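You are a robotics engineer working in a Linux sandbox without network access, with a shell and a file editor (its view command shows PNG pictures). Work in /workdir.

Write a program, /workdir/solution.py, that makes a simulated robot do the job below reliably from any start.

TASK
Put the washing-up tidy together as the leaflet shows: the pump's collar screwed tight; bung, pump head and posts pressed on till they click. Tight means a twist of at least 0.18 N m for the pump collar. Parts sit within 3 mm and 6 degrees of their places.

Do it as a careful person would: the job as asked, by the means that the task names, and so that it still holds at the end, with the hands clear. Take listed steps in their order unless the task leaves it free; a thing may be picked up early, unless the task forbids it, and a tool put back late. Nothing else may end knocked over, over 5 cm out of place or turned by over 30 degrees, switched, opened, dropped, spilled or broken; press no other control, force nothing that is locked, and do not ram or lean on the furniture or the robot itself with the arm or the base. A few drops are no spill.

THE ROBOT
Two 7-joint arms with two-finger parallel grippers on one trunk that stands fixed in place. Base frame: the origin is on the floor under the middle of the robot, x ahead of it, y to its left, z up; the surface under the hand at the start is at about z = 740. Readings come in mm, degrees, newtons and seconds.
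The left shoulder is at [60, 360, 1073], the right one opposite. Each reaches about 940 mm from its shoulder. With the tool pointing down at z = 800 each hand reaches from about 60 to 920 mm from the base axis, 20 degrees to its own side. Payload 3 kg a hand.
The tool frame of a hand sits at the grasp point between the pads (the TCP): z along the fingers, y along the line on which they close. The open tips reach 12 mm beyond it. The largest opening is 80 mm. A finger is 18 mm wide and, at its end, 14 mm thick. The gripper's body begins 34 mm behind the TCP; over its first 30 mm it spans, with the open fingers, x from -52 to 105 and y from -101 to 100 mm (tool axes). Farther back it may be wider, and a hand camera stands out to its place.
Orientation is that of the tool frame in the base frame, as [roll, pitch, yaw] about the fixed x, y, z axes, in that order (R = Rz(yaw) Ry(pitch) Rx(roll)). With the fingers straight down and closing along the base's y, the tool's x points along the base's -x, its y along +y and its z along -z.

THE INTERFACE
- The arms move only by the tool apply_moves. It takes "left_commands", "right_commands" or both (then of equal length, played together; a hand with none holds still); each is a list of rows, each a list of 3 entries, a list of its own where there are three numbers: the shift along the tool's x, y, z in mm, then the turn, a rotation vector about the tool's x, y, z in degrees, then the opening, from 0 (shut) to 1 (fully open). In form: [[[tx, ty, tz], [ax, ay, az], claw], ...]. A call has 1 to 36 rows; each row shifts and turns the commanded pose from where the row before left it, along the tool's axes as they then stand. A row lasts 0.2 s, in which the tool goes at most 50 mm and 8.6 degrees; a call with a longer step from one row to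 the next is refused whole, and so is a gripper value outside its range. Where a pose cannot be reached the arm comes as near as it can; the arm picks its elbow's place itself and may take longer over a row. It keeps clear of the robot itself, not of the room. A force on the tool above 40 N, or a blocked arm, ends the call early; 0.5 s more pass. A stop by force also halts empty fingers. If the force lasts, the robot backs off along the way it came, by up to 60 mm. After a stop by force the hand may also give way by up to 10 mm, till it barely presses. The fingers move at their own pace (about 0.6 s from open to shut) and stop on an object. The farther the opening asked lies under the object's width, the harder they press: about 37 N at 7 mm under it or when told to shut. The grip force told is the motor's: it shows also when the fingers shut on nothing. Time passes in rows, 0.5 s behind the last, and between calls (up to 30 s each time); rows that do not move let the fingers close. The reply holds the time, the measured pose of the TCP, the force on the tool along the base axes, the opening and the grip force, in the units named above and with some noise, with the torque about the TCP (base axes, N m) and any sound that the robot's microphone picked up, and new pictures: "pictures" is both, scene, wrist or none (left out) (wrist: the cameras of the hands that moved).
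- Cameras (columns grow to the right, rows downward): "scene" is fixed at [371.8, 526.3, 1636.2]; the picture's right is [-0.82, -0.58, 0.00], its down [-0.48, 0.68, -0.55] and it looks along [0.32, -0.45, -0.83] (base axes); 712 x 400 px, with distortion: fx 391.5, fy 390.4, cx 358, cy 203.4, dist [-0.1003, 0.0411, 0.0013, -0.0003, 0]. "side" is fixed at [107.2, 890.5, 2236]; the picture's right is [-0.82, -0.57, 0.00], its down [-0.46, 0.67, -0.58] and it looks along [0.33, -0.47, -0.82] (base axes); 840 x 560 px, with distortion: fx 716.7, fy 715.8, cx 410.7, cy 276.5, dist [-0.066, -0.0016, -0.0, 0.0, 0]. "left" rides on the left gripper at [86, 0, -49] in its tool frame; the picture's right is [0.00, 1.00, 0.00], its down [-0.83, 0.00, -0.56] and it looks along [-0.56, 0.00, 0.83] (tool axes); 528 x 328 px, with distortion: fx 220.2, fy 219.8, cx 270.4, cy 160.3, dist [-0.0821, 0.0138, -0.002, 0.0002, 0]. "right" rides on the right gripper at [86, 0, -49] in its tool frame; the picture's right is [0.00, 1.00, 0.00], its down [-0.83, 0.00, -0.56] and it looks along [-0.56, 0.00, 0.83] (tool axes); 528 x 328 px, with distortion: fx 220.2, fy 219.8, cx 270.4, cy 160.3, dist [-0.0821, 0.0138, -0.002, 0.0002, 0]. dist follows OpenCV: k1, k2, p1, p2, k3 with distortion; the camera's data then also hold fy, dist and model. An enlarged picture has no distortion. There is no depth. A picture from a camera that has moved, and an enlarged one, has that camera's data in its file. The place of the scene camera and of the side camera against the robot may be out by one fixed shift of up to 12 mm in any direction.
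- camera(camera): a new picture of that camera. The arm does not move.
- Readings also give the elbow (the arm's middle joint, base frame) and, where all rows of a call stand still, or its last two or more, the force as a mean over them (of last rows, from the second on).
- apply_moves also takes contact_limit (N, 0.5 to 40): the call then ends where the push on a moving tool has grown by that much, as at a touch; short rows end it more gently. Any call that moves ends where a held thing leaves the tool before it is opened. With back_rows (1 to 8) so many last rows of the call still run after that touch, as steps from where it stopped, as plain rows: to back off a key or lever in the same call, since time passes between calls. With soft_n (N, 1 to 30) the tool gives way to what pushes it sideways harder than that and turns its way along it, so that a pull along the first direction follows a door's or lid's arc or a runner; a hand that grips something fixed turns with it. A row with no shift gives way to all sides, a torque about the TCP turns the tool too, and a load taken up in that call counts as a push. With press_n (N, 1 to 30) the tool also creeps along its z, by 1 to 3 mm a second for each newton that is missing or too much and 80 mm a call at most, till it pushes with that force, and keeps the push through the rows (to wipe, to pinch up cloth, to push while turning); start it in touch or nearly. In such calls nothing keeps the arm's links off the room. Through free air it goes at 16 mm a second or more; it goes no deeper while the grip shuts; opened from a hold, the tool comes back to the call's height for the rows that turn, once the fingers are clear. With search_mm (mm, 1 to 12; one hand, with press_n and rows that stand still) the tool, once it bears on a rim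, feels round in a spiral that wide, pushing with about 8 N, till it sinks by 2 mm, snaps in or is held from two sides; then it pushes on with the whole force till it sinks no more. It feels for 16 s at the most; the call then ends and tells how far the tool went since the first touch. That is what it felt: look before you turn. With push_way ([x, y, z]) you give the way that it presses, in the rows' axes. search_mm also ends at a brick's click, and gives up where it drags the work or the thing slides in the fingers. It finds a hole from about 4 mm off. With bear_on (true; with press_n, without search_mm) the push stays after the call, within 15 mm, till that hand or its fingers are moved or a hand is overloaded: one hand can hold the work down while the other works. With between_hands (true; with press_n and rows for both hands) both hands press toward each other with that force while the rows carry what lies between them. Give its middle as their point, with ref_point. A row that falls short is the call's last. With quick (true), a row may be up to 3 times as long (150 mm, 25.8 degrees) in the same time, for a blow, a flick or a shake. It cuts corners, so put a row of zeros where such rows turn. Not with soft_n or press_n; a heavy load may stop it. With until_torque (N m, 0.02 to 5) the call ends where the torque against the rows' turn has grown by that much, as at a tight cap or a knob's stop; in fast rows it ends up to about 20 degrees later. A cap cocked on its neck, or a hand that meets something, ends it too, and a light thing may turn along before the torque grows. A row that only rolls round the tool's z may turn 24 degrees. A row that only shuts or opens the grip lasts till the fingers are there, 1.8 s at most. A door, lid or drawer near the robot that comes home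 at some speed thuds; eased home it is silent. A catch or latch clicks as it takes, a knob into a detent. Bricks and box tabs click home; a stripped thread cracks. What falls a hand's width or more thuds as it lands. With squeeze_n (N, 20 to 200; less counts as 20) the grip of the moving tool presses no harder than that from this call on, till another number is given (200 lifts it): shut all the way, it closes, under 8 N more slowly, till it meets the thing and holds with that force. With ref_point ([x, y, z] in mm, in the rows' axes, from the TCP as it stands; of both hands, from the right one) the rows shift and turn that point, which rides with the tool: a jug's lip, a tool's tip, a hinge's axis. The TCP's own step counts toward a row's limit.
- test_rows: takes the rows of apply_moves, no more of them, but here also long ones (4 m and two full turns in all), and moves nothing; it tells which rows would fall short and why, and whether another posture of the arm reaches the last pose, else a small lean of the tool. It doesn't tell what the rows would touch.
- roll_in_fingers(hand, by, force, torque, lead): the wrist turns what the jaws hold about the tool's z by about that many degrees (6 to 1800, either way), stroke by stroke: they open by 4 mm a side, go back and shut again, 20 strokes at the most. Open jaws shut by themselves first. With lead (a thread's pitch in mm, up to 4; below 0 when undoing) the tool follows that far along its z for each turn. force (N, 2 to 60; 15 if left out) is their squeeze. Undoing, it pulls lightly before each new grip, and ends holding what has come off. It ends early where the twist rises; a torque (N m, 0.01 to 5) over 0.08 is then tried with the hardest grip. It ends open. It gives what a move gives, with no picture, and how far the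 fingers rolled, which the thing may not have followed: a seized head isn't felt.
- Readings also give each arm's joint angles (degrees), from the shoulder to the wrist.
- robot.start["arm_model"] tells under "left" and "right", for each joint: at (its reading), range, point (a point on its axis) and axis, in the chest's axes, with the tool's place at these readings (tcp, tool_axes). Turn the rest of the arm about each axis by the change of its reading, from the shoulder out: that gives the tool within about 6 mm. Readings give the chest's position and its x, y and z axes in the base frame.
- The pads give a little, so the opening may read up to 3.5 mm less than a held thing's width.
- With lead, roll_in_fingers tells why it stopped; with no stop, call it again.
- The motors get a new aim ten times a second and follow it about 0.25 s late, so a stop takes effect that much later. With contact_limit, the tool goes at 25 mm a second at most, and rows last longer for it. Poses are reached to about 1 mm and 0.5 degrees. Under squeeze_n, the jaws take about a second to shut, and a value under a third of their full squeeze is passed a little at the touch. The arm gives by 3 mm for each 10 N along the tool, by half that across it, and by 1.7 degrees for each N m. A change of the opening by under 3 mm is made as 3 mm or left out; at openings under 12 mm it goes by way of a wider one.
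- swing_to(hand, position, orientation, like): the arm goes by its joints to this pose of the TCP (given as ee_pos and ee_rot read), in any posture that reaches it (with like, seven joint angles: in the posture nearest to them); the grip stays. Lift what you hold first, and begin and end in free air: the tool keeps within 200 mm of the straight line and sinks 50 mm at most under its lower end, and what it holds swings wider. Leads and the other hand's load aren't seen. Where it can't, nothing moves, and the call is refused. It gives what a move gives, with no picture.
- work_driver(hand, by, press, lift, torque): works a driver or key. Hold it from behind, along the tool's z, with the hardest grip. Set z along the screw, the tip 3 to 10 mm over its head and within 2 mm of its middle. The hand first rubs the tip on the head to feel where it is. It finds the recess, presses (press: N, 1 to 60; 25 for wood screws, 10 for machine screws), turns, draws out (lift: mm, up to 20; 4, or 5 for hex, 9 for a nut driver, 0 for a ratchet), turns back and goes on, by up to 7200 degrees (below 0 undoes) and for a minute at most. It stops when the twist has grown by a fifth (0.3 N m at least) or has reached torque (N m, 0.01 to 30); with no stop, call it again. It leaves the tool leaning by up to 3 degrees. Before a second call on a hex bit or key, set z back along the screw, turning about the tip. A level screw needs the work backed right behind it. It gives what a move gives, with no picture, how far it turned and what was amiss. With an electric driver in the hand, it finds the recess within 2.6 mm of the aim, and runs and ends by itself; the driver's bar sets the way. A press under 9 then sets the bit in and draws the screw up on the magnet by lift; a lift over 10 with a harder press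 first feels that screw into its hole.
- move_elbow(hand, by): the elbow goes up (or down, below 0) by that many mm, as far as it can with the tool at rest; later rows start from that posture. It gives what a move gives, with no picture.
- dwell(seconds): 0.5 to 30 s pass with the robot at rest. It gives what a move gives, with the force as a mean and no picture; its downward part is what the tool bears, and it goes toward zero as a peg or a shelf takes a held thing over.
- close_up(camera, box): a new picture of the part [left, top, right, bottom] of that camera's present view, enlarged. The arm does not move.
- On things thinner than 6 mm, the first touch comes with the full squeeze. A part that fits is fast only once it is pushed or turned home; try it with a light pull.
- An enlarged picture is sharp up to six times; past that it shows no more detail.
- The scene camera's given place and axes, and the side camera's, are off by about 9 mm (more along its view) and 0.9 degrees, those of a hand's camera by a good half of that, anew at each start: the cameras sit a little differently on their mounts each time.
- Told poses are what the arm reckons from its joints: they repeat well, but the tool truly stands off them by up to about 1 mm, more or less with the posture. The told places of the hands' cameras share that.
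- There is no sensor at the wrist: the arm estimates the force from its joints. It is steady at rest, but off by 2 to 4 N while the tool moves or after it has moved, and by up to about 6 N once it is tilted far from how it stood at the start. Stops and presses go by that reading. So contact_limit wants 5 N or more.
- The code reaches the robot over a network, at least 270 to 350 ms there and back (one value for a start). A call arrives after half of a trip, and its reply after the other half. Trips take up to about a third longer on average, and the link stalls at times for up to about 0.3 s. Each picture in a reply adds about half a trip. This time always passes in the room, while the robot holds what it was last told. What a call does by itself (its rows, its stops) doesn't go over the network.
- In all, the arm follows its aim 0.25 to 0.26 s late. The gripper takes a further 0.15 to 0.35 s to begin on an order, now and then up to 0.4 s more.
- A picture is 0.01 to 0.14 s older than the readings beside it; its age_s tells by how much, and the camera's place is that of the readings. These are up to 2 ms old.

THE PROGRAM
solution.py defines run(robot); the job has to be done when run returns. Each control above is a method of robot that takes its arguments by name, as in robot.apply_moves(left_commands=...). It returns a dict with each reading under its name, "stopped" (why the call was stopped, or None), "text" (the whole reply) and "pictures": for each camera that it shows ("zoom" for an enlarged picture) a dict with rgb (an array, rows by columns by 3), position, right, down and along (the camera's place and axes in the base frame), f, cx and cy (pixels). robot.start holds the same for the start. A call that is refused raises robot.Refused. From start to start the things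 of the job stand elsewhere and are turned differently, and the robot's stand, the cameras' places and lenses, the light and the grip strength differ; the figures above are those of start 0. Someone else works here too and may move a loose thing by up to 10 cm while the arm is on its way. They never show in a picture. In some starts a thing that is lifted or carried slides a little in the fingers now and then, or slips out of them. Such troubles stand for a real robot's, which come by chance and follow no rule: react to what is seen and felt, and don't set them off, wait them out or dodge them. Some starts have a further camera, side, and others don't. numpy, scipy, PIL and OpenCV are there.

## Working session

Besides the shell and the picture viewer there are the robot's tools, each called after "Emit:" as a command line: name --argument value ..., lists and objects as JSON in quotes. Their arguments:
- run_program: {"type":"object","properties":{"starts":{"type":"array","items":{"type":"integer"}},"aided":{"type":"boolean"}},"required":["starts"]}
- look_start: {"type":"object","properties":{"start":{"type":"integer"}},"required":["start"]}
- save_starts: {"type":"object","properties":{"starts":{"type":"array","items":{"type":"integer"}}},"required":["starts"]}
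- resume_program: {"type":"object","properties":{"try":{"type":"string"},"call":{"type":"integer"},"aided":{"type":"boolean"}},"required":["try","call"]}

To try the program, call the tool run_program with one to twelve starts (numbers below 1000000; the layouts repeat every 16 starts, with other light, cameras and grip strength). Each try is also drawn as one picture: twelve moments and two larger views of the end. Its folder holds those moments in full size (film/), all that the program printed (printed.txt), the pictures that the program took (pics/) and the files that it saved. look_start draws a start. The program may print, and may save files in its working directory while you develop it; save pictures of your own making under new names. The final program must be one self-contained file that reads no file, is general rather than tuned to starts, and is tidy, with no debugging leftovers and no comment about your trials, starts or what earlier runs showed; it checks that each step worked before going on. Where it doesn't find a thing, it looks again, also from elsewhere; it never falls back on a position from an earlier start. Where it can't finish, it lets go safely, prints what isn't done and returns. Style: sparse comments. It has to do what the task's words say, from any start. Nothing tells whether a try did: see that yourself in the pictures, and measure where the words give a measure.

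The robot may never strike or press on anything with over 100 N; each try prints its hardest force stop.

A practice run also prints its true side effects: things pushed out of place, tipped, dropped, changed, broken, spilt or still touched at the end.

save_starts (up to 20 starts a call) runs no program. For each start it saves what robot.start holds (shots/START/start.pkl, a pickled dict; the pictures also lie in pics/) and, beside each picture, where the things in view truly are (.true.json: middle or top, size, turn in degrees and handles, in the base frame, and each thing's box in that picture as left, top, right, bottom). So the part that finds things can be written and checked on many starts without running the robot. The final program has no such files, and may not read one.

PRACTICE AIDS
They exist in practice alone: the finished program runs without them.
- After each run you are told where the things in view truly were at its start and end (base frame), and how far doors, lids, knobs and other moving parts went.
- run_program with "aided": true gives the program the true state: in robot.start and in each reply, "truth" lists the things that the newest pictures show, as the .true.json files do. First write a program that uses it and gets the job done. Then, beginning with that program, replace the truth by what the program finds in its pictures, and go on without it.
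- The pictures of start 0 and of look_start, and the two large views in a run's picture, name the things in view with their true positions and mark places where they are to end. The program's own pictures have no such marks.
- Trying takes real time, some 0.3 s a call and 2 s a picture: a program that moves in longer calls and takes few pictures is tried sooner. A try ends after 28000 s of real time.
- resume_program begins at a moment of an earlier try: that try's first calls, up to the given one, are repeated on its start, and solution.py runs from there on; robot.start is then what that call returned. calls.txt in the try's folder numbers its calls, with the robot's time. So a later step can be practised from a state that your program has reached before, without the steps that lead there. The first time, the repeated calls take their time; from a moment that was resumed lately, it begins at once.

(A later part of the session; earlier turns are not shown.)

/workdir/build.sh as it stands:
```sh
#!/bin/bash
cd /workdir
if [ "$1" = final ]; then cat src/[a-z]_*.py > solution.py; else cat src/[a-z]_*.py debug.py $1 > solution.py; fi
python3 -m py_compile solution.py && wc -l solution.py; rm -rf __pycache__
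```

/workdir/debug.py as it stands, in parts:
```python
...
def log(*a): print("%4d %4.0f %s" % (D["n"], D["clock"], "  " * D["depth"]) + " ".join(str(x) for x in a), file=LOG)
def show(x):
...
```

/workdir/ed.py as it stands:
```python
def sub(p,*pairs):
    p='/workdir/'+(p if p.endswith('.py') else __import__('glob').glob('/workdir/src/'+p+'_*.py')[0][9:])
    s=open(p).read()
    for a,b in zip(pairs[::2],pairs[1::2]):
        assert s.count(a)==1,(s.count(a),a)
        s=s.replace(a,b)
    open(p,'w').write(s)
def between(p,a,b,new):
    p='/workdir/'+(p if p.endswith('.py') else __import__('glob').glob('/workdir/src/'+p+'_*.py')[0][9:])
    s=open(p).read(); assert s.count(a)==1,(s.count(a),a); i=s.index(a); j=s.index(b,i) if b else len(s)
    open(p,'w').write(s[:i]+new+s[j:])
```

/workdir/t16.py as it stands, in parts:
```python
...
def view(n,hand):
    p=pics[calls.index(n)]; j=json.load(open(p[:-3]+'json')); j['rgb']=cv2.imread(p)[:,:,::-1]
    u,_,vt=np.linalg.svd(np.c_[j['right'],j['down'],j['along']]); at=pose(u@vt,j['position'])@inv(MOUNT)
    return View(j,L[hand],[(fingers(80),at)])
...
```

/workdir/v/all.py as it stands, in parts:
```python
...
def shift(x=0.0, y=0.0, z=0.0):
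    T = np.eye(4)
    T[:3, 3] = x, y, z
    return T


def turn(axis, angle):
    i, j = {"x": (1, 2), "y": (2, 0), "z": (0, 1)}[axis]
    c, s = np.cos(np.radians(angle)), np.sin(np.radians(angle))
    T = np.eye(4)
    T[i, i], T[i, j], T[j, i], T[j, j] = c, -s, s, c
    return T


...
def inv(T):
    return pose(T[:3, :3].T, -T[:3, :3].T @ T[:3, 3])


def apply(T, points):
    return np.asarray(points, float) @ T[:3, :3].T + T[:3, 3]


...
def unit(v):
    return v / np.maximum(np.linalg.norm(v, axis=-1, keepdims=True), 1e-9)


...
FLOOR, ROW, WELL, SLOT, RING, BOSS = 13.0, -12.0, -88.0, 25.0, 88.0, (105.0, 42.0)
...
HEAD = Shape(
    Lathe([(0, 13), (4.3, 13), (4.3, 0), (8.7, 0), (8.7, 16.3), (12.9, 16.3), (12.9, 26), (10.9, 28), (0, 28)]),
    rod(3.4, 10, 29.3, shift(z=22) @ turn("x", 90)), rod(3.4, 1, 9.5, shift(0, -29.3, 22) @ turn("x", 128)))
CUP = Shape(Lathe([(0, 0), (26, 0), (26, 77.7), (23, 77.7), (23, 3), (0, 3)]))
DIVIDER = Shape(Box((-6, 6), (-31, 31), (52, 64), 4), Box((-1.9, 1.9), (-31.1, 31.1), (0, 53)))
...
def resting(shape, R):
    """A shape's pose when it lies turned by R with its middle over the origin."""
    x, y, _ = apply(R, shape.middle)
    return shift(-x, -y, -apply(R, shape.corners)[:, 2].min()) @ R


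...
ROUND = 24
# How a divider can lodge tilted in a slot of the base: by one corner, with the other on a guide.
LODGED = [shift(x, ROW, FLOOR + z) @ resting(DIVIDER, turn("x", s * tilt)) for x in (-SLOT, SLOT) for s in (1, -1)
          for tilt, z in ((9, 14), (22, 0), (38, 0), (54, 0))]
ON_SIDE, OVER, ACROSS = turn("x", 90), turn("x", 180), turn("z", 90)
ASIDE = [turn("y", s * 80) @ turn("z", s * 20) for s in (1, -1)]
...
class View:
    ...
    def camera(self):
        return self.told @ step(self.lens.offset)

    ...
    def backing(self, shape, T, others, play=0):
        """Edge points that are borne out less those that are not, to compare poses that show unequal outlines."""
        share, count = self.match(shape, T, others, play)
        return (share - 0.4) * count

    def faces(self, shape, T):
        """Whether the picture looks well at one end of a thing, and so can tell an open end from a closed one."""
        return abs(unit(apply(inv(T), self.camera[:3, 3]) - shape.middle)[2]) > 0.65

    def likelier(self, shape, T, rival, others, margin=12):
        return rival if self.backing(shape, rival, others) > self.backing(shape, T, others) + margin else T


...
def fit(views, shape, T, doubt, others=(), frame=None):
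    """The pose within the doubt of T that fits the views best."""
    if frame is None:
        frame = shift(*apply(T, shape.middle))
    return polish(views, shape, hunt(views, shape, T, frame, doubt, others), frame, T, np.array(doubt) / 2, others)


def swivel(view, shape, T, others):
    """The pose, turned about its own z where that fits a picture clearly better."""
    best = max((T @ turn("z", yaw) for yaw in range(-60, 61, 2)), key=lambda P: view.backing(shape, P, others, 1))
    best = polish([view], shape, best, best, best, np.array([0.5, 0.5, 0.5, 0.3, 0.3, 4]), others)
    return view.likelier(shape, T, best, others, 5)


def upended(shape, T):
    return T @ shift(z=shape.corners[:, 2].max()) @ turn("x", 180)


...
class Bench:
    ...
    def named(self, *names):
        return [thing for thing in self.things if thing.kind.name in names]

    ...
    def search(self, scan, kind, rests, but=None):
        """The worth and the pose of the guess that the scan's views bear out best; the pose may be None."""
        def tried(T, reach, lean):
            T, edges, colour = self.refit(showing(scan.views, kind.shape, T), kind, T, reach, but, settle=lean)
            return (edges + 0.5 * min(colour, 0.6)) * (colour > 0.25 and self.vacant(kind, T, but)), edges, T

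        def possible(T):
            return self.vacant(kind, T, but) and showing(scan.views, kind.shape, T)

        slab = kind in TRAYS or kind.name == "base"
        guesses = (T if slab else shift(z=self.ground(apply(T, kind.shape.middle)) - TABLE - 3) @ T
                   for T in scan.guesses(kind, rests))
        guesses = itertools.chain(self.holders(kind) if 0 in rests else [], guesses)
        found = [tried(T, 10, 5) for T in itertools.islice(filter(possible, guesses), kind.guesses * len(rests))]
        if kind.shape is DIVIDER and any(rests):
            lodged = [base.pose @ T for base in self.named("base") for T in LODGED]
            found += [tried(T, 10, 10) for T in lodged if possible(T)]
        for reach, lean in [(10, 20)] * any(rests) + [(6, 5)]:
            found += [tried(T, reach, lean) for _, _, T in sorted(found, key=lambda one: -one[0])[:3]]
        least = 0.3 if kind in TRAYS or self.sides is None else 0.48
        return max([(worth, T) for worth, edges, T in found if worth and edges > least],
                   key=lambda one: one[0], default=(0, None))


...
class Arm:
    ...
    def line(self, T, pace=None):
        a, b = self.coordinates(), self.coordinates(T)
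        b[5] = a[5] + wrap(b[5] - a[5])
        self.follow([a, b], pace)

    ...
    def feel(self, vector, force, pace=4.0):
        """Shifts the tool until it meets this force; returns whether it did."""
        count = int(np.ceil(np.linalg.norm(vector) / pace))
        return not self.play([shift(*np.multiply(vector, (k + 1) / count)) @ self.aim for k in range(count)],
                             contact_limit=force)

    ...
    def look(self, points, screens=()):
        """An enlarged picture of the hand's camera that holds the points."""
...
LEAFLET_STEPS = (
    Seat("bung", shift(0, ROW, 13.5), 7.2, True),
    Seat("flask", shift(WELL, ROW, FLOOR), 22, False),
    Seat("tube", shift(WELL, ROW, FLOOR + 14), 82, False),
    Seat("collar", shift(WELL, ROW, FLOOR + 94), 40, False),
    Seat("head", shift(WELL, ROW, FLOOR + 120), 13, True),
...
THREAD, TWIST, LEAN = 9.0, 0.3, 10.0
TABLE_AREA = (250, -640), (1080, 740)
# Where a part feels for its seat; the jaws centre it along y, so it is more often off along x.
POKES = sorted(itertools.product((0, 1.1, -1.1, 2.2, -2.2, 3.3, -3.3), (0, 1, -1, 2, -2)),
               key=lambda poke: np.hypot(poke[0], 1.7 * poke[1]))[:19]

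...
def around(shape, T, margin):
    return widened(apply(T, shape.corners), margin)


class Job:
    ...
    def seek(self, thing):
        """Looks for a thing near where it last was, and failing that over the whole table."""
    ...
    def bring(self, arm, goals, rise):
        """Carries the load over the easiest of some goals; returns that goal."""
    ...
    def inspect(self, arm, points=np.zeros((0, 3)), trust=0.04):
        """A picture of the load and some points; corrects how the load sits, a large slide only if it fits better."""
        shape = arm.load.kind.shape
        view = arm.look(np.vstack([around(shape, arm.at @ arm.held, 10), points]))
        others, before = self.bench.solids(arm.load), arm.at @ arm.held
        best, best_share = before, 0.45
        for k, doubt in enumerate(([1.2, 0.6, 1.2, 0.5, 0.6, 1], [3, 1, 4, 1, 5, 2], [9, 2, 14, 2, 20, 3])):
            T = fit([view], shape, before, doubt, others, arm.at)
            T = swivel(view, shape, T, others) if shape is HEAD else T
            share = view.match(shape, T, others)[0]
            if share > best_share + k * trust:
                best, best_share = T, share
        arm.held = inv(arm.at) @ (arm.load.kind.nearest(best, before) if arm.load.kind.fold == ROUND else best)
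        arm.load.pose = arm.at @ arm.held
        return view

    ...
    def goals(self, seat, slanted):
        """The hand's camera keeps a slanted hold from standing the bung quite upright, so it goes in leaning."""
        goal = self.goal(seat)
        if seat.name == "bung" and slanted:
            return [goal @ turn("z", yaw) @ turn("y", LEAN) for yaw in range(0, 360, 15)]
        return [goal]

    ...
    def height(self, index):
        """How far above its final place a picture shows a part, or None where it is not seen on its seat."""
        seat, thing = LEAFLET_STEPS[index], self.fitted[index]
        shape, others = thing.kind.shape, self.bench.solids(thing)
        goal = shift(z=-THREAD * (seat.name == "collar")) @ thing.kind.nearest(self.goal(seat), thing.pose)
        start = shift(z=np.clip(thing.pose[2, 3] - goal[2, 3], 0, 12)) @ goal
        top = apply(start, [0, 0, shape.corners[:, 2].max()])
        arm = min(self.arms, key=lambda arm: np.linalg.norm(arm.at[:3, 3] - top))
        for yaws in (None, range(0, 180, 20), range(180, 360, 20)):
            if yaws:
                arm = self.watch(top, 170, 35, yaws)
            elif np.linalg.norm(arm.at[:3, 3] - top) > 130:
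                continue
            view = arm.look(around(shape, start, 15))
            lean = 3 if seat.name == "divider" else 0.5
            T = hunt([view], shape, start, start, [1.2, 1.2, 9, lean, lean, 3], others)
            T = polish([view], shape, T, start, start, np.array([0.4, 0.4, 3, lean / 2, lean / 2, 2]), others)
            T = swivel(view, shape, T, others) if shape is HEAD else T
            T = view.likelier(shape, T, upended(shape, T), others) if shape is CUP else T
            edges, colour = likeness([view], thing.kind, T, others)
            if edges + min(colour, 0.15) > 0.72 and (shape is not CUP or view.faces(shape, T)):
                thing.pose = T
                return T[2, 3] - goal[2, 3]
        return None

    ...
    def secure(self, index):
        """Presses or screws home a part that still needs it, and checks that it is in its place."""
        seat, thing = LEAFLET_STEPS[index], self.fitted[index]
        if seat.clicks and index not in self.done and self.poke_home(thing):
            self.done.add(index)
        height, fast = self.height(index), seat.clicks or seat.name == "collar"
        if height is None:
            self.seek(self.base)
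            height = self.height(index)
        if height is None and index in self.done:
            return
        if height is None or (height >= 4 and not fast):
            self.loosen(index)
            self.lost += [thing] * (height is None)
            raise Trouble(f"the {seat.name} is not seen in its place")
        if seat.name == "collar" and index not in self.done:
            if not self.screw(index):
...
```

View /workdir/v/a.png

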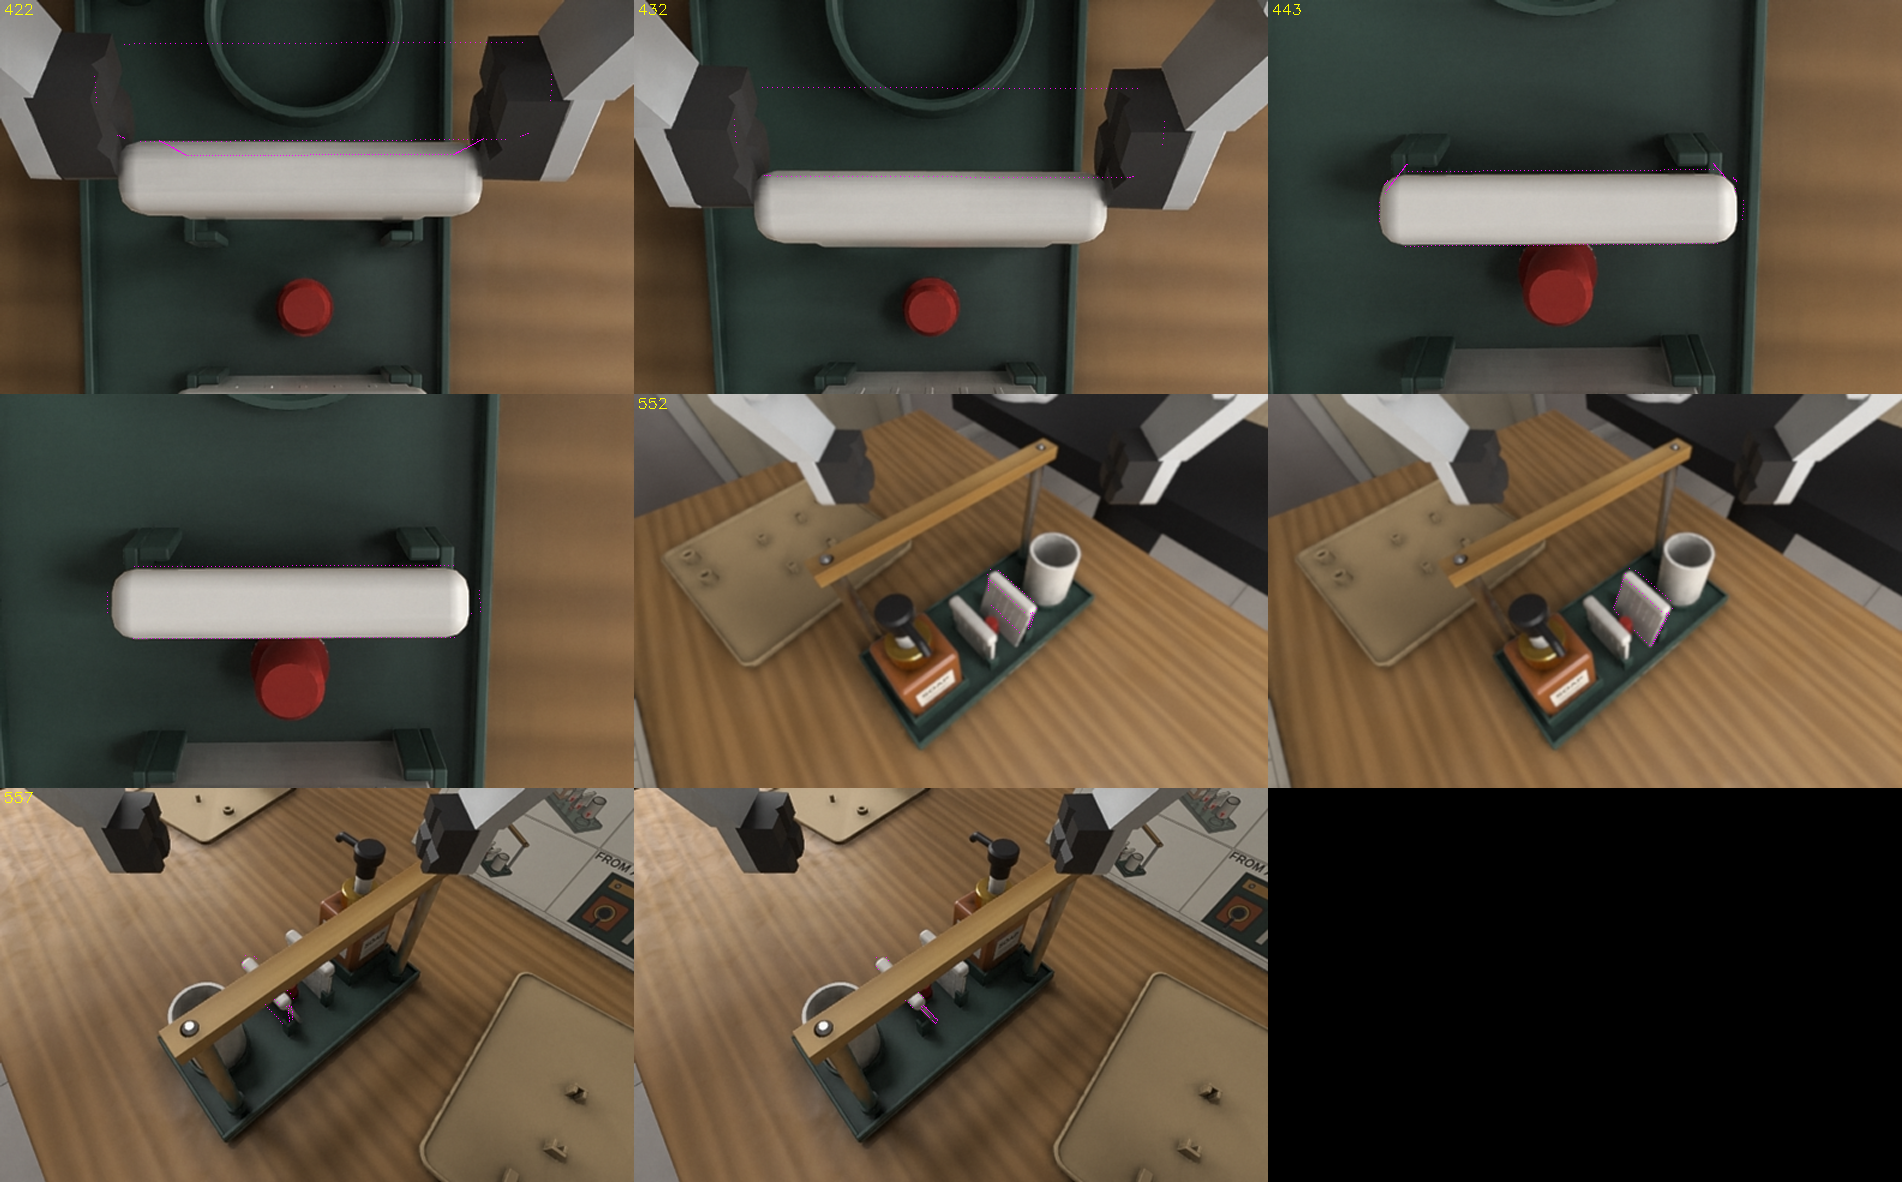

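```bash
cd /workdir && cp -r src src_3 && cat > e1.py <<'E'
from ed import *
sub('b','''# How a divider can lodge tilted in a slot of the base: by one corner, with the other on a guide.
LODGED = [shift(x, ROW, FLOOR + z) @ resting(DIVIDER, turn("x", s * tilt)) for x in (-SLOT, SLOT) for s in (1, -1)
          for tilt, z in ((9, 14), (22, 0), (38, 0), (54, 0))]
''','''# How a divider can miss its slot: standing beside the guides and leaning on them, or lodged by one corner.
BESIDE = [shift(5.25 * s, 0, 23.6) @ turn("y", -s * lean) @ shift(1.9 * s, 0, -23.6 / np.cos(np.radians(lean)))
          for s in (1, -1) for lean in (6, 12, 18, 24, 32)]
LODGED = [shift(z=z) @ resting(DIVIDER, turn("x", s * tilt)) for s in (1, -1)
          for tilt, z in ((9, 14), (22, 0), (38, 0), (54, 0))]
''')
sub('c','''    def faces(self, shape, T):
        """Whether the picture looks well at one end of a thing, and so can tell an open end from a closed one."""
        return abs(unit(apply(inv(T), self.camera[:3, 3]) - shape.middle)[2]) > 0.65
''','''    def faces(self, shape, T, degrees=49.5):
        """Whether the picture looks at one end of a thing, within an angle of its axis."""
        return abs(unit(apply(inv(T), self.camera[:3, 3]) - shape.middle)[2]) > np.cos(np.radians(degrees))
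''')
sub('c','''def upended(shape, T):''','''def beside(view, T, goal, others):
    """A divider's pose, or one beside the slot where that fits a picture better."""
    rivals = [fit([view], DIVIDER, goal @ P, [1, 3, 1, 1, 3, 3], others, goal @ P @ shift(z=24)) for P in BESIDE]
    return view.likelier(DIVIDER, T, max(rivals, key=lambda P: view.backing(DIVIDER, P, others)), others, 6)


def upended(shape, T):''')
sub('d','''            lodged = [base.pose @ T for base in self.named("base") for T in LODGED]
            found += [tried(T, 10, 10) for T in lodged if possible(T)]
''','''            slots = [base.pose @ shift(x, ROW, FLOOR) for base in self.named("base") for x in (-SLOT, SLOT)]
            found += [tried(slot @ T, 10, 10) for slot in slots for T in LODGED + BESIDE[2::5] if possible(slot @ T)]
''')
sub('g','''            T = swivel(view, shape, T, others) if shape is HEAD else T
            share = view''','''            if shape is DIVIDER and view.faces(shape, T, END_ON):
                T = fit([view], shape, before, [*doubt[:3], 0.5, 0.5, doubt[5]], others, arm.at)
            T = swivel(view, shape, T, others) if shape is HEAD else T
            share = view''',
'''TABLE_AREA = (250, -640), (1080, 740)
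''','''TABLE_AREA = (250, -640), (1080, 740)
# Seen within this angle of its axis, a divider's top hides its foot, and with that its lean.
END_ON = 16
''',
'''        """How far above its final place a picture shows a part, or None where it is not seen on its seat."""''',
'''        """How far above its final place a picture shows a part: infinite beside its seat, None if it is not seen."""''',
'''            view = arm.look(around(shape, start, 15))
            lean = 3''','''            view = arm.look(around(shape, start, 15))
            if shape is DIVIDER and view.faces(shape, start, END_ON + 6):
                continue
            lean = 3''',
'''            T = view.likelier(shape, T, upended(shape, T), others) if shape is CUP else T
''','''            T = view.likelier(shape, T, upended(shape, T), others) if shape is CUP else T
            T = beside(view, T, goal, others) if shape is DIVIDER else T
''',
'''                return T[2, 3] - goal[2, 3]
''','''                return T[2, 3] - goal[2, 3] if np.linalg.norm((T - goal)[:2, 3]) < 6 else np.inf
''',
'''        if height is None:
            self.seek(self.base)
''','''        if height is None or (height >= 2.2 and seat.name != "collar"):
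            self.seek(self.base)
''')
E
python3 e1.py && cat > drop4.py <<'E'

SIDES = {5: None, 6: None}
_insert4 = Job.insert
def insert(self, arm, seat):
    k = [i for i, s in enumerate(LEAFLET_STEPS) if s is seat][0]
    if k not in SIDES: return _insert4(self, arm, seat)
    SIDES.pop(k)
    s = 1 if int(abs(self.robot.start["left_ee_pos"][0] * 10 // 2 ** (k - 5))) % 2 else -1
    goal = self.bring(arm, self.goals(seat, False), seat.entry + 24)
    self.inspect(arm)
    g = self.goal(seat); P = g @ shift(10.5 * s) @ turn("y", -4 * s) @ inv(g) @ goal
    arm.line(shift(z=30) @ P @ inv(arm.held), 10)
    arm.feel([0, 0, -34], 8, 2)
    log("PUT BESIDE", s, show(arm.at @ arm.held))
    arm.held = inv(arm.at) @ goal
    return True
Job.insert = insert
E
./build.sh drop4.py; grep -n "divider" runs/050_start21[0-4]/printed.txt; for r in 210 211 212 213 214; do grep -n "roll_in" runs/050_start$r/calls.txt | tail -1; done; sed -n 375,392p runs/050_start214/calls.txt
```

```text
2320 solution.py
381:381 864.7 s roll_in_fingers
305:305 661.4 s roll_in_fingers
272:272 598.1 s roll_in_fingers
247:247 518.0 s roll_in_fingers
332:332 680.8 s roll_in_fingers
375 752.9 s apply_moves
376 754.5 s apply_moves
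377 756.7 s apply_moves
378 757.0 s close_up
379 760.8 s test_rows
380 764.8 s apply_moves
381 765.2 s test_rows
382 770.6 s apply_moves
383 770.9 s close_up
384 772.2 s apply_moves
385 775.3 s apply_moves
386 776.4 s apply_moves
387 777.5 s apply_moves
388 778.5 s apply_moves
389 779.5 s apply_moves
390 781.8 s apply_moves
391 783.9 s apply_moves
392 786.2 s apply_moves
```

Emit:
run_program --starts '[214,210,211,213,212]' --aided true

```text
start 214: the program ran to its end; ended at 1331 s after 657 calls; force stops 0; side effects: none; picture: runs/051_start214/film.png
truly, at the start (base frame, mm): tidy base middle [658.0, 206.0, 758.0], turned 52.0 degrees; square soap flask middle [918.0, 288.0, 788.0], turned -100.0 degrees; pump tube middle [799.0, 471.0, 809.0], turned -80.0 degrees; sponge divider middle [654.0, -160.0, 777.0], turned -81.0 degrees; sponge divider middle [667.0, -239.0, 777.0], turned -81.0 degrees; brush holder middle [703.0, -98.0, 784.0], turned -167.0 degrees; bamboo bar middle [579.0, -213.0, 758.0], turned -81.0 degrees; pump collar middle [715.0, 550.0, 754.0], turned -157.0 degrees; pump head middle [665.0, 492.0, 759.0], turned -80.0 degrees; drain bung middle [727.0, 459.0, 754.0], turned -12.0 degrees; rail post middle [774.0, -211.0, 827.0], turned -81.0 degrees; rail post middle [783.0, -266.0, 827.0], turned -81.0 degrees; rail insert middle [675.0, -197.0, 749.0], turned -81.0 degrees; pump insert middle [716.0, 507.0, 785.0], turned -80.0 degrees
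truly, at the end (base frame, mm): tidy base middle [565.0, 123.0, 758.0], turned 143.0 degrees; square soap flask middle [642.0, 80.0, 801.0], turned 142.0 degrees; pump tube middle [643.0, 80.0, 827.0], turned -125.0 degrees; sponge divider middle [592.0, 118.0, 785.0], turned 143.0 degrees; sponge divider middle [552.0, 147.0, 785.0], turned 143.0 degrees; brush holder middle [501.0, 185.0, 792.0], turned 104.0 degrees; bamboo bar middle [540.0, 90.0, 908.0], turned -37.0 degrees; pump collar middle [642.0, 80.0, 847.0], turned 59.0 degrees; pump head middle [650.0, 91.0, 887.0], turned 145.0 degrees; drain bung middle [572.0, 133.0, 767.0], turned 67.0 degrees; rail post middle [456.0, 153.0, 836.0], turned -52.0 degrees; rail post middle [623.0, 27.0, 836.0], turned 55.0 degrees; pump insert middle [716.0, 507.0, 785.0], turned -80.0 degrees
Trying again: the base slipped out of the fingers
Trying again: the head slipped out of the fingers
Trying again: the divider is not seen in its place
Trying again: the right arm fell short of its aim
Trying again: the divider cannot be put down as it is held
Trying again: the divider cannot be put down as it is held
Trying again: the right arm fell short of its aim
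Trying again: the divider is not seen in its place
The tidy is assembled.

start 210: the program ran to its end; ended at 1251 s after 530 calls; force stops 0; side effects: none; picture: runs/051_start210/film.png
truly, at the start (base frame, mm): tidy base middle [660.0, 104.0, 758.0], turned 144.0 degrees; square soap flask middle [666.0, 293.0, 788.0], turned -114.0 degrees; pump tube middle [725.0, 450.0, 809.0], turned -90.0 degrees; sponge divider middle [637.0, -155.0, 777.0], turned -98.0 degrees; sponge divider middle [627.0, -234.0, 777.0], turned -98.0 degrees; brush holder middle [729.0, -147.0, 784.0], turned -98.0 degrees; bamboo bar middle [551.0, -184.0, 758.0], turned -98.0 degrees; pump collar middle [684.0, 501.0, 754.0], turned 117.0 degrees; pump head middle [611.0, 483.0, 759.0], turned -95.0 degrees; drain bung middle [628.0, 454.0, 754.0], turned 19.0 degrees; rail post middle [737.0, -239.0, 827.0], turned -98.0 degrees; rail post middle [730.0, -293.0, 827.0], turned -98.0 degrees; rail insert middle [647.0, -197.0, 749.0], turned -98.0 degrees; tidy leaflet middle [921.0, 20.0, 873.0], turned -91.0 degrees; pump insert middle [650.0, 500.0, 785.0], turned -90.0 degrees
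truly, at the end (base frame, mm): tidy base middle [552.0, 100.0, 758.0], turned 165.0 degrees; square soap flask middle [640.0, 89.0, 801.0], turned -106.0 degrees; pump tube middle [640.0, 88.0, 827.0], turned -103.0 degrees; sponge divider middle [637.0, -155.0, 777.0], turned -98.0 degrees; sponge divider middle [627.0, -234.0, 777.0], turned -98.0 degrees; brush holder middle [729.0, -147.0, 784.0], turned -98.0 degrees; bamboo bar middle [551.0, -184.0, 758.0], turned -98.0 degrees; pump collar middle [640.0, 89.0, 847.0], turned 44.0 degrees; pump head middle [586.0, 475.0, 755.0], turned -45.0 degrees; drain bung middle [555.0, 112.0, 767.0], turned 44.0 degrees; rail post middle [737.0, -239.0, 827.0], turned -98.0 degrees; rail post middle [730.0, -293.0, 827.0], turned -98.0 degrees; pump insert middle [645.0, 493.0, 785.0], turned -89.0 degrees
Trying again: the head was not where it had been seen
Trying again: the head lies where neither hand can take it
Trying again: the head lies where neither hand can take it
Trying again: the head lies where neither hand can take it
Trying again: the head lies where neither hand can take it
Trying again: the head lies where neither hand can take it
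Trying again: the head lies where neither hand can take it
Trying again: the head lies where neither hand can take it
Not done: head, divider, divider, cup, post, post, bar.

start 211: the program ran to its end; ended at 1328 s after 630 calls; force stops 0; side effects: none; picture: runs/051_start211/film.png
truly, at the start (base frame, mm): tidy base middle [700.0, 2.0, 758.0], turned -131.0 degrees; square soap flask middle [948.0, 182.0, 788.0], turned -121.0 degrees; pump tube middle [820.0, 247.0, 809.0], turned -96.0 degrees; sponge divider middle [747.0, -355.0, 777.0], turned -96.0 degrees; sponge divider middle [739.0, -435.0, 777.0], turned -96.0 degrees; brush holder middle [838.0, -344.0, 784.0], turned -96.0 degrees; bamboo bar middle [572.0, -297.0, 752.0], turned -5.0 degrees; pump collar middle [728.0, 368.0, 754.0], turned -96.0 degrees; pump head middle [803.0, 352.0, 759.0], turned 125.0 degrees; drain bung middle [753.0, 242.0, 754.0], turned 41.0 degrees; rail post middle [850.0, -436.0, 827.0], turned -96.0 degrees; rail post middle [844.0, -490.0, 827.0], turned -96.0 degrees; pump insert middle [751.0, 305.0, 785.0], turned -96.0 degrees; rail insert middle [758.0, -397.0, 749.0], turned -96.0 degrees
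truly, at the end (base frame, mm): tidy base middle [492.0, 1.0, 758.0], turned 90.0 degrees; square soap flask middle [503.0, -87.0, 801.0], turned -1.0 degrees; pump tube middle [503.0, -87.0, 827.0], turned 163.0 degrees; sponge divider middle [504.0, 27.0, 785.0], turned 90.0 degrees; sponge divider middle [503.0, -24.0, 785.0], turned 90.0 degrees; brush holder middle [504.0, 89.0, 792.0], turned 31.0 degrees; bamboo bar middle [450.0, 1.0, 908.0], turned 90.0 degrees; pump collar middle [503.0, -87.0, 847.0], turned -116.0 degrees; pump head middle [515.0, -87.0, 887.0], turned 90.0 degrees; drain bung middle [504.0, 1.0, 767.0], turned 58.0 degrees; rail post middle [449.0, -104.0, 836.0], turned -121.0 degrees; rail post middle [450.0, 106.0, 836.0], turned 15.0 degrees; rail insert middle [758.0, -397.0, 749.0], turned -96.0 degrees; pump insert middle [751.0, 305.0, 785.0], turned -96.0 degrees
Trying again: the divider is not seen in its place
Trying again: the divider is not seen in its place
The tidy is assembled.

start 213: the program ran to its end; ended at 1589 s after 869 calls; force stops 0; side effects: none; picture: runs/051_start213/film.png
truly, at the start (base frame, mm): tidy base middle [734.0, 73.0, 758.0], turned -82.0 degrees; square soap flask middle [871.0, 498.0, 788.0], turned -168.0 degrees; pump tube middle [789.0, 345.0, 809.0], turned -92.0 degrees; sponge divider middle [686.0, -249.0, 777.0], turned -87.0 degrees; sponge divider middle [690.0, -329.0, 777.0], turned -87.0 degrees; brush holder middle [507.0, -14.0, 779.0], turned 86.0 degrees; bamboo bar middle [606.0, -293.0, 758.0], turned -87.0 degrees; pump collar middle [730.0, 462.0, 754.0], turned 179.0 degrees; pump head middle [705.0, 376.0, 759.0], turned 82.0 degrees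; drain bung middle [684.0, 331.0, 759.0], turned -92.0 degrees; rail post middle [799.0, -314.0, 827.0], turned -87.0 degrees; rail post middle [802.0, -369.0, 827.0], turned -87.0 degrees; pump insert middle [716.0, 398.0, 785.0], turned -92.0 degrees; rail insert middle [703.0, -288.0, 749.0], turned -87.0 degrees
truly, at the end (base frame, mm): tidy base middle [551.0, 161.0, 758.0], turned 150.0 degrees; square soap flask middle [634.0, 127.0, 801.0], turned 59.0 degrees; pump tube middle [634.0, 128.0, 827.0], turned 178.0 degrees; sponge divider middle [580.0, 158.0, 785.0], turned -30.0 degrees; sponge divider middle [536.0, 183.0, 785.0], turned -30.0 degrees; brush holder middle [482.0, 215.0, 792.0], turned -146.0 degrees; bamboo bar middle [531.0, 123.0, 908.0], turned -30.0 degrees; pump collar middle [634.0, 127.0, 847.0], turned -162.0 degrees; pump head middle [640.0, 139.0, 887.0], turned 150.0 degrees; drain bung middle [558.0, 171.0, 767.0], turned 176.0 degrees; rail post middle [439.0, 176.0, 836.0], turned -15.0 degrees; rail post middle [621.0, 72.0, 836.0], turned -164.0 degrees; pump insert middle [717.0, 398.0, 785.0], turned -92.0 degrees; rail insert middle [703.0, -288.0, 749.0], turned -87.0 degrees
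Trying again: the flask slipped out of the fingers
Trying again: the divider is not seen in its place
Trying again: the divider is not seen in its place
Trying again: the post slipped out of the fingers
Trying again: the post is not seen in its place
Trying again: the post is not seen in its place
The tidy is assembled.

start 212: the program ran to its end; ended at 1637 s after 612 calls; force stops 1, the hardest at 52 N; side effects: none; picture: runs/051_start212/film.png
truly, at the start (base frame, mm): tidy base middle [605.0, 201.0, 758.0], turned 52.0 degrees; square soap flask middle [891.0, 578.0, 788.0], turned 57.0 degrees; pump tube middle [720.0, 454.0, 809.0], turned -88.0 degrees; sponge divider middle [615.0, -104.0, 777.0], turned -90.0 degrees; sponge divider middle [616.0, -184.0, 777.0], turned -90.0 degrees; brush holder middle [705.0, -83.0, 784.0], turned -90.0 degrees; bamboo bar middle [560.0, -30.0, 755.0], turned -154.0 degrees; pump collar middle [611.0, 560.0, 754.0], turned -88.0 degrees; pump head middle [591.0, 495.0, 759.0], turned -88.0 degrees; drain bung middle [696.0, 495.0, 754.0], turned -1.0 degrees; rail post middle [726.0, -173.0, 827.0], turned -90.0 degrees; rail post middle [726.0, -228.0, 827.0], turned -90.0 degrees; rail insert middle [631.0, -144.0, 749.0], turned -90.0 degrees; pump insert middle [644.0, 502.0, 785.0], turned -88.0 degrees
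truly, at the end (base frame, mm): tidy base middle [531.0, 160.0, 758.0], turned 179.0 degrees; square soap flask middle [619.0, 171.0, 801.0], turned -92.0 degrees; pump tube middle [618.0, 171.0, 827.0], turned 180.0 degrees; sponge divider middle [556.0, 171.0, 785.0], turned 179.0 degrees; sponge divider middle [497.0, 175.0, 777.0], turned -1.0 degrees; brush holder middle [705.0, -83.0, 784.0], turned -90.0 degrees; bamboo bar middle [560.0, -30.0, 755.0], turned -154.0 degrees; pump collar middle [619.0, 171.0, 847.0], turned -152.0 degrees; pump head middle [618.0, 184.0, 887.0], turned -180.0 degrees; drain bung middle [531.0, 172.0, 767.0], turned 89.0 degrees; rail post middle [726.0, -173.0, 827.0], turned -90.0 degrees; rail post middle [726.0, -228.0, 827.0], turned -90.0 degrees; pump insert middle [644.0, 501.0, 785.0], turned -88.0 degrees
Trying again: the bung has to be taken another way
Trying again: the hand missed the flask
Trying again: the divider is not seen in its place
Trying again: the divider is not seen in its place
Trying again: the left arm was stopped: stopped in row 2 (left hand): the force on the tool passed its limit at 52 N (the readings are from after the stop); the commanded pose is now the measured one
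Trying again: the divider lies where neither hand can take it
Trying again: the divider was not where it had been seen
Trying again: the divider lies where neither hand can take it
Trying again: the divider lies where neither hand can take it
Trying again: the divider lies where neither hand can take it
Trying again: the divider lies where neither hand can take it
Trying again: the divider lies where neither hand can take it
Trying again: the divider lies where neither hand can take it
Trying again: the divider lies where neither hand can take it
Trying again: the divider was not where it had been seen
Not done: divider, cup, post, post, bar.
```

```bash
cd /workdir && grep -n "fit_part 4" runs/051_start210/log.txt | head -3; awk '/fit_part 4/{f=1} f' runs/051_start210/log.txt | cut -c1-230 | head -120
```

```text
246: 345  782 fit_part 4
257: 354  797 fit_part 4
274: 371  839 fit_part 4
 345  782 fit_part 4
 345  782   fetch head
 345  782     fitting = (Move(0.1 left w26 <625.2 482.7 768.0 t0.0 y175.8> -> <641.4 89.9 873.0 t0.0 y165.0>) True)  
 345  782     pick head<625.2 482.7 745.0 t0.0 y-94.2> Move(0.1 left w26 <625.2 482.7 768.0 t0.0 y175.8> -> <641.4 89.9 873.0 t0.0 y165.0>)
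 348  787         refit head 0.04/0.08 moved [ 1.7 -0.2  0.   0.   0.   5.2]
 348  787         refit head 0.09/0.08 moved [-3.6 -7.5  1.   6.3 -1.2 -1. ]
 348  787         refit head 0.10/0.07 moved [-1.7 -4.2  2.1 13.  -4.6 -2. ]
 348  787       sight = False head<625.2 482.7 745.0 t0.0 y-94.2> truth-est [-17.2  -1.7  -4. ] tilt 90 dyaw 22.2 
 348  787       seek head<625.2 482.7 745.0 t0.0 y-94.2>
 354  797         search = (0.97 <611.9 475.4 758.7 t87.4 y-81.1>) head [3s]
 354  797       TROUBLE the head was not where it had been seen
 354  797 fit_part 4
 354  797   fetch head
 354  797     fitting = (None True)  [7s]
 354  797     topple head<611.9 475.4 758.7 t87.4 y-81.1>
 354  797     topple = False  
 354  797     clear_round head<611.9 475.4 758.7 t87.4 y-81.1> (<641.4 89.9 873.0 t0.0 y165.0>)
 354  797       fitting = (None True)  [4s]
 354  797     clear_round = False  [4s]
 354  797     shove head<611.9 475.4 758.7 t87.4 y-81.1>
 357  816         refit head 0.66/0.65 moved [ 0.8 -0.5  0.2 -0.1  0.8 -1.9]
 357  816       sight = True head<611.7 475.6 757.8 t88.2 y-79.3> truth-est [ 0.5 -1.3  0.3] tilt 90 dyaw 7.3 
 363  826       ~ apply 8 [619.6 503.8 780.9] F [-0.1, -0.3, 1.5] T 0.04 w 0.0   
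 364  828       ~ apply 9 [591.9 480.6 783.4] F [0.8, 2.8, 6.2] T -0.06 w 0.0   
 365  831     shove = True  
 365  831 fit_part = False  [11s]
 365  831 seek head<611.7 475.6 757.8 t88.2 y-79.3>
 371  839   search = (0.96 <615.2 476.8 753.7 t76.9 y-113.9>) head [4s]
 371  839 fit_part 4
 371  839   fetch head
 371  839     fitting = (None True)  
 371  839     topple head<615.2 476.8 753.7 t76.9 y-113.9>
 371  839     topple = False  
 371  839     clear_round head<615.2 476.8 753.7 t76.9 y-113.9> (<641.4 89.9 873.0 t0.0 y165.0>)
 371  839       fitting = (None True)  
 371  839     clear_round = False  
 371  839     shove head<615.2 476.8 753.7 t76.9 y-113.9>
 374  850         refit head 0.65/0.63 moved [ 0.8  0.1  0.2  0.2 -0.8 -1.2]
 374  850       sight = True head<614.9 476.4 753.1 t76.1 y-118.1> truth-est [ 0.5 -0.3  0.5] tilt 76 dyaw 3.1 
 380  860       ~ apply 8 [622.9 505.7 779.8] F [-0.8, 0.3, 0.0] T 0.06 w 0.0   
 381  863       ~ apply 9 [595.1 481.8 782.9] F [0.2, 1.8, 4.1] T -0.1 w 0.0   
 382  865     shove = True  
 382  865 fit_part = False  [3s]
 382  865 seek head<614.9 476.4 753.1 t76.1 y-118.1>
 388  873   search = (0.97 <615.4 478.2 755.9 t78.6 y-102.7>) head [3s]
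 388  873 fit_part 4
 388  873   fetch head
 388  873     fitting = (None True)  
 388  873     topple head<615.4 478.2 755.9 t78.6 y-102.7>
 388  873     topple = False  
 388  873     clear_round head<615.4 478.2 755.9 t78.6 y-102.7> (<641.4 89.9 873.0 t0.0 y165.0>)
 388  873       fitting = (None True)  
 388  873     clear_round = False  
 388  873     shove head<615.4 478.2 755.9 t78.6 y-102.7>
 391  883         refit head 0.56/0.56 moved [-0.8 -2.3 -0.5 -1.5  0.5  0.3]
 391  883       sight = True head<615.1 480.6 755.9 t78.6 y-101.1> truth-est [ 0.8 -2.1 -0.8] tilt 76 dyaw -11.9 
 397  892       ~ apply 8 [622.9 508.6 780.6] F [-1.0, -1.7, 0.6] T 0.08 w 0.0   
 398  895       ~ apply 9 [593.9 485.  783.3] F [-0.7, 0.6, 3.1] T -0.04 w 0.0   
 399  898     shove = True  
 399  898 fit_part = False  [2s]
 399  898 seek head<615.1 480.6 755.9 t78.6 y-101.1>
 405  906   search = (0.94 <616.6 480.3 757.0 t79.7 y-96.0>) head [3s]
 405  906 fit_part 4
 405  906   fetch head
 405  906     fitting = (None True)  [4s]
 405  906     topple head<616.6 480.3 757.0 t79.7 y-96.0>
 405  906     topple = False  
 405  906     clear_round head<616.6 480.3 757.0 t79.7 y-96.0> (<641.4 89.9 873.0 t0.0 y165.0>)
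 405  906       fitting = (None True)  [4s]
 405  906     clear_round = False  [4s]
 405  906     shove head<616.6 480.3 757.0 t79.7 y-96.0>
 408  923         refit head 0.49/0.58 moved [-1.2 -2.6 -1.4 -1.3  0.4  0.2]
 408  923         refit head 0.60/0.62 moved [ 3.3 -0.5 -0.4 -1.2 -2.6 -3.9]
 408  923       sight = True head<616.6 479.7 753.8 t76.9 y-108.6> truth-est [0.4 0.  0.3] tilt 76 dyaw -2.4 
 410  929       ~ apply 8 [624.5 507.4 781.3] F [-2.5, 0.2, 0.2] T 0.05 w 0.0   
 411  932       ~ apply 9 [595.6 483.3 782.4] F [0.1, 0.6, 1.7] T -0.02 w 0.0   
 412  934     shove = True  
 412  934 fit_part = False  [9s]
 412  934 seek head<616.6 479.7 753.8 t76.9 y-108.6>
 418  943   search = (0.93 <615.8 484.2 757.0 t80.1 y-85.5>) head [3s]
 418  943 fit_part 4
 418  943   fetch head
 418  943     fitting = (None True)  [3s]
 418  943     topple head<615.8 484.2 757.0 t80.1 y-85.5>
 418  943     topple = False  
 418  943     clear_round head<615.8 484.2 757.0 t80.1 y-85.5> (<641.4 89.9 873.0 t0.0 y165.0>)
 418  943       fitting = (None True)  [3s]
 418  943     clear_round = False  [3s]
 418  943     shove head<615.8 484.2 757.0 t80.1 y-85.5>
 421  958         refit head 0.51/0.68 moved [-0.8 -1.6 -1.3 -3.1  1.1  0.6]
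 421  958       sight = True head<616.1 486.5 757.0 t80.1 y-82.2> truth-est [-0.1 -2.3 -1.3] tilt 76 dyaw -19.8 
 427  968       ~ apply 8 [612.8 515.7 781. ] F [-3.2, -0.1, 0.2] T 0.16 w 0.0   
 428  971       ~ apply 9 [594.  482.5 782.5] F [-0.8, -1.3, 2.0] T 0.08 w 0.0   
 429  973     shove = True  
 429  973 fit_part = False  [7s]
 429  973 seek head<616.1 486.5 757.0 t80.1 y-82.2>
 435  982   search = (0.95 <612.7 482.9 757.6 t88.0 y-63.8>) head [4s]
 435  982 fit_part 4
 435  982   fetch head
 435  982     fitting = (None True)  [5s]
 435  982     topple head<612.7 482.9 757.6 t88.0 y-63.8>
 435  982     topple = False  
 435  982     clear_round head<612.7 482.9 757.6 t88.0 y-63.8> (<641.4 89.9 873.0 t0.0 y165.0>)
 435  982       fitting = (None True)  [4s]
 435  982     clear_round = False  [4s]
 435  982     shove head<612.7 482.9 757.6 t88.0 y-63.8>
 438 1000         refit head 0.61/0.79 moved [ 0.2  0.3 -0.   0.1  0.6 -0.2]
 438 1000       sight = True head<612.9 482.7 757.6 t88.6 y-61.8> truth-est [-0.3 -0.4  0.6] tilt 90 dyaw 5.8 
 444 1009       ~ apply 8 [610.8 512.8 778.5] F [-0.6, -1.0, -0.8] T 0.22 w 0.0   
 445 1012       ~ apply 9 [591.3 480.  777.8] F [-0.8, -0.1, 0.3] T 0.02 w 0.0   
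 446 1014     shove = True  
 446 1014 fit_part = False  [9s]
 446 1014 seek head<612.9 482.7 757.6 t88.6 y-61.8>
 452 1023   search = (0.93 <606.8 473.7 759.0 t85.0 y-68.6>) head [3s]
 452 1023 fit_part 4
 452 1023   fetch head
 452 1023     fitting = (None True)  [4s]
 452 1023     topple head<606.8 473.7 759.0 t85.0 y-68.6>
 452 1023     topple = False  
 452 1023     clear_round head<606.8 473.7 759.0 t85.0 y-68.6> (<641.4 89.9 873.0 t0.0 y165.0>)
```

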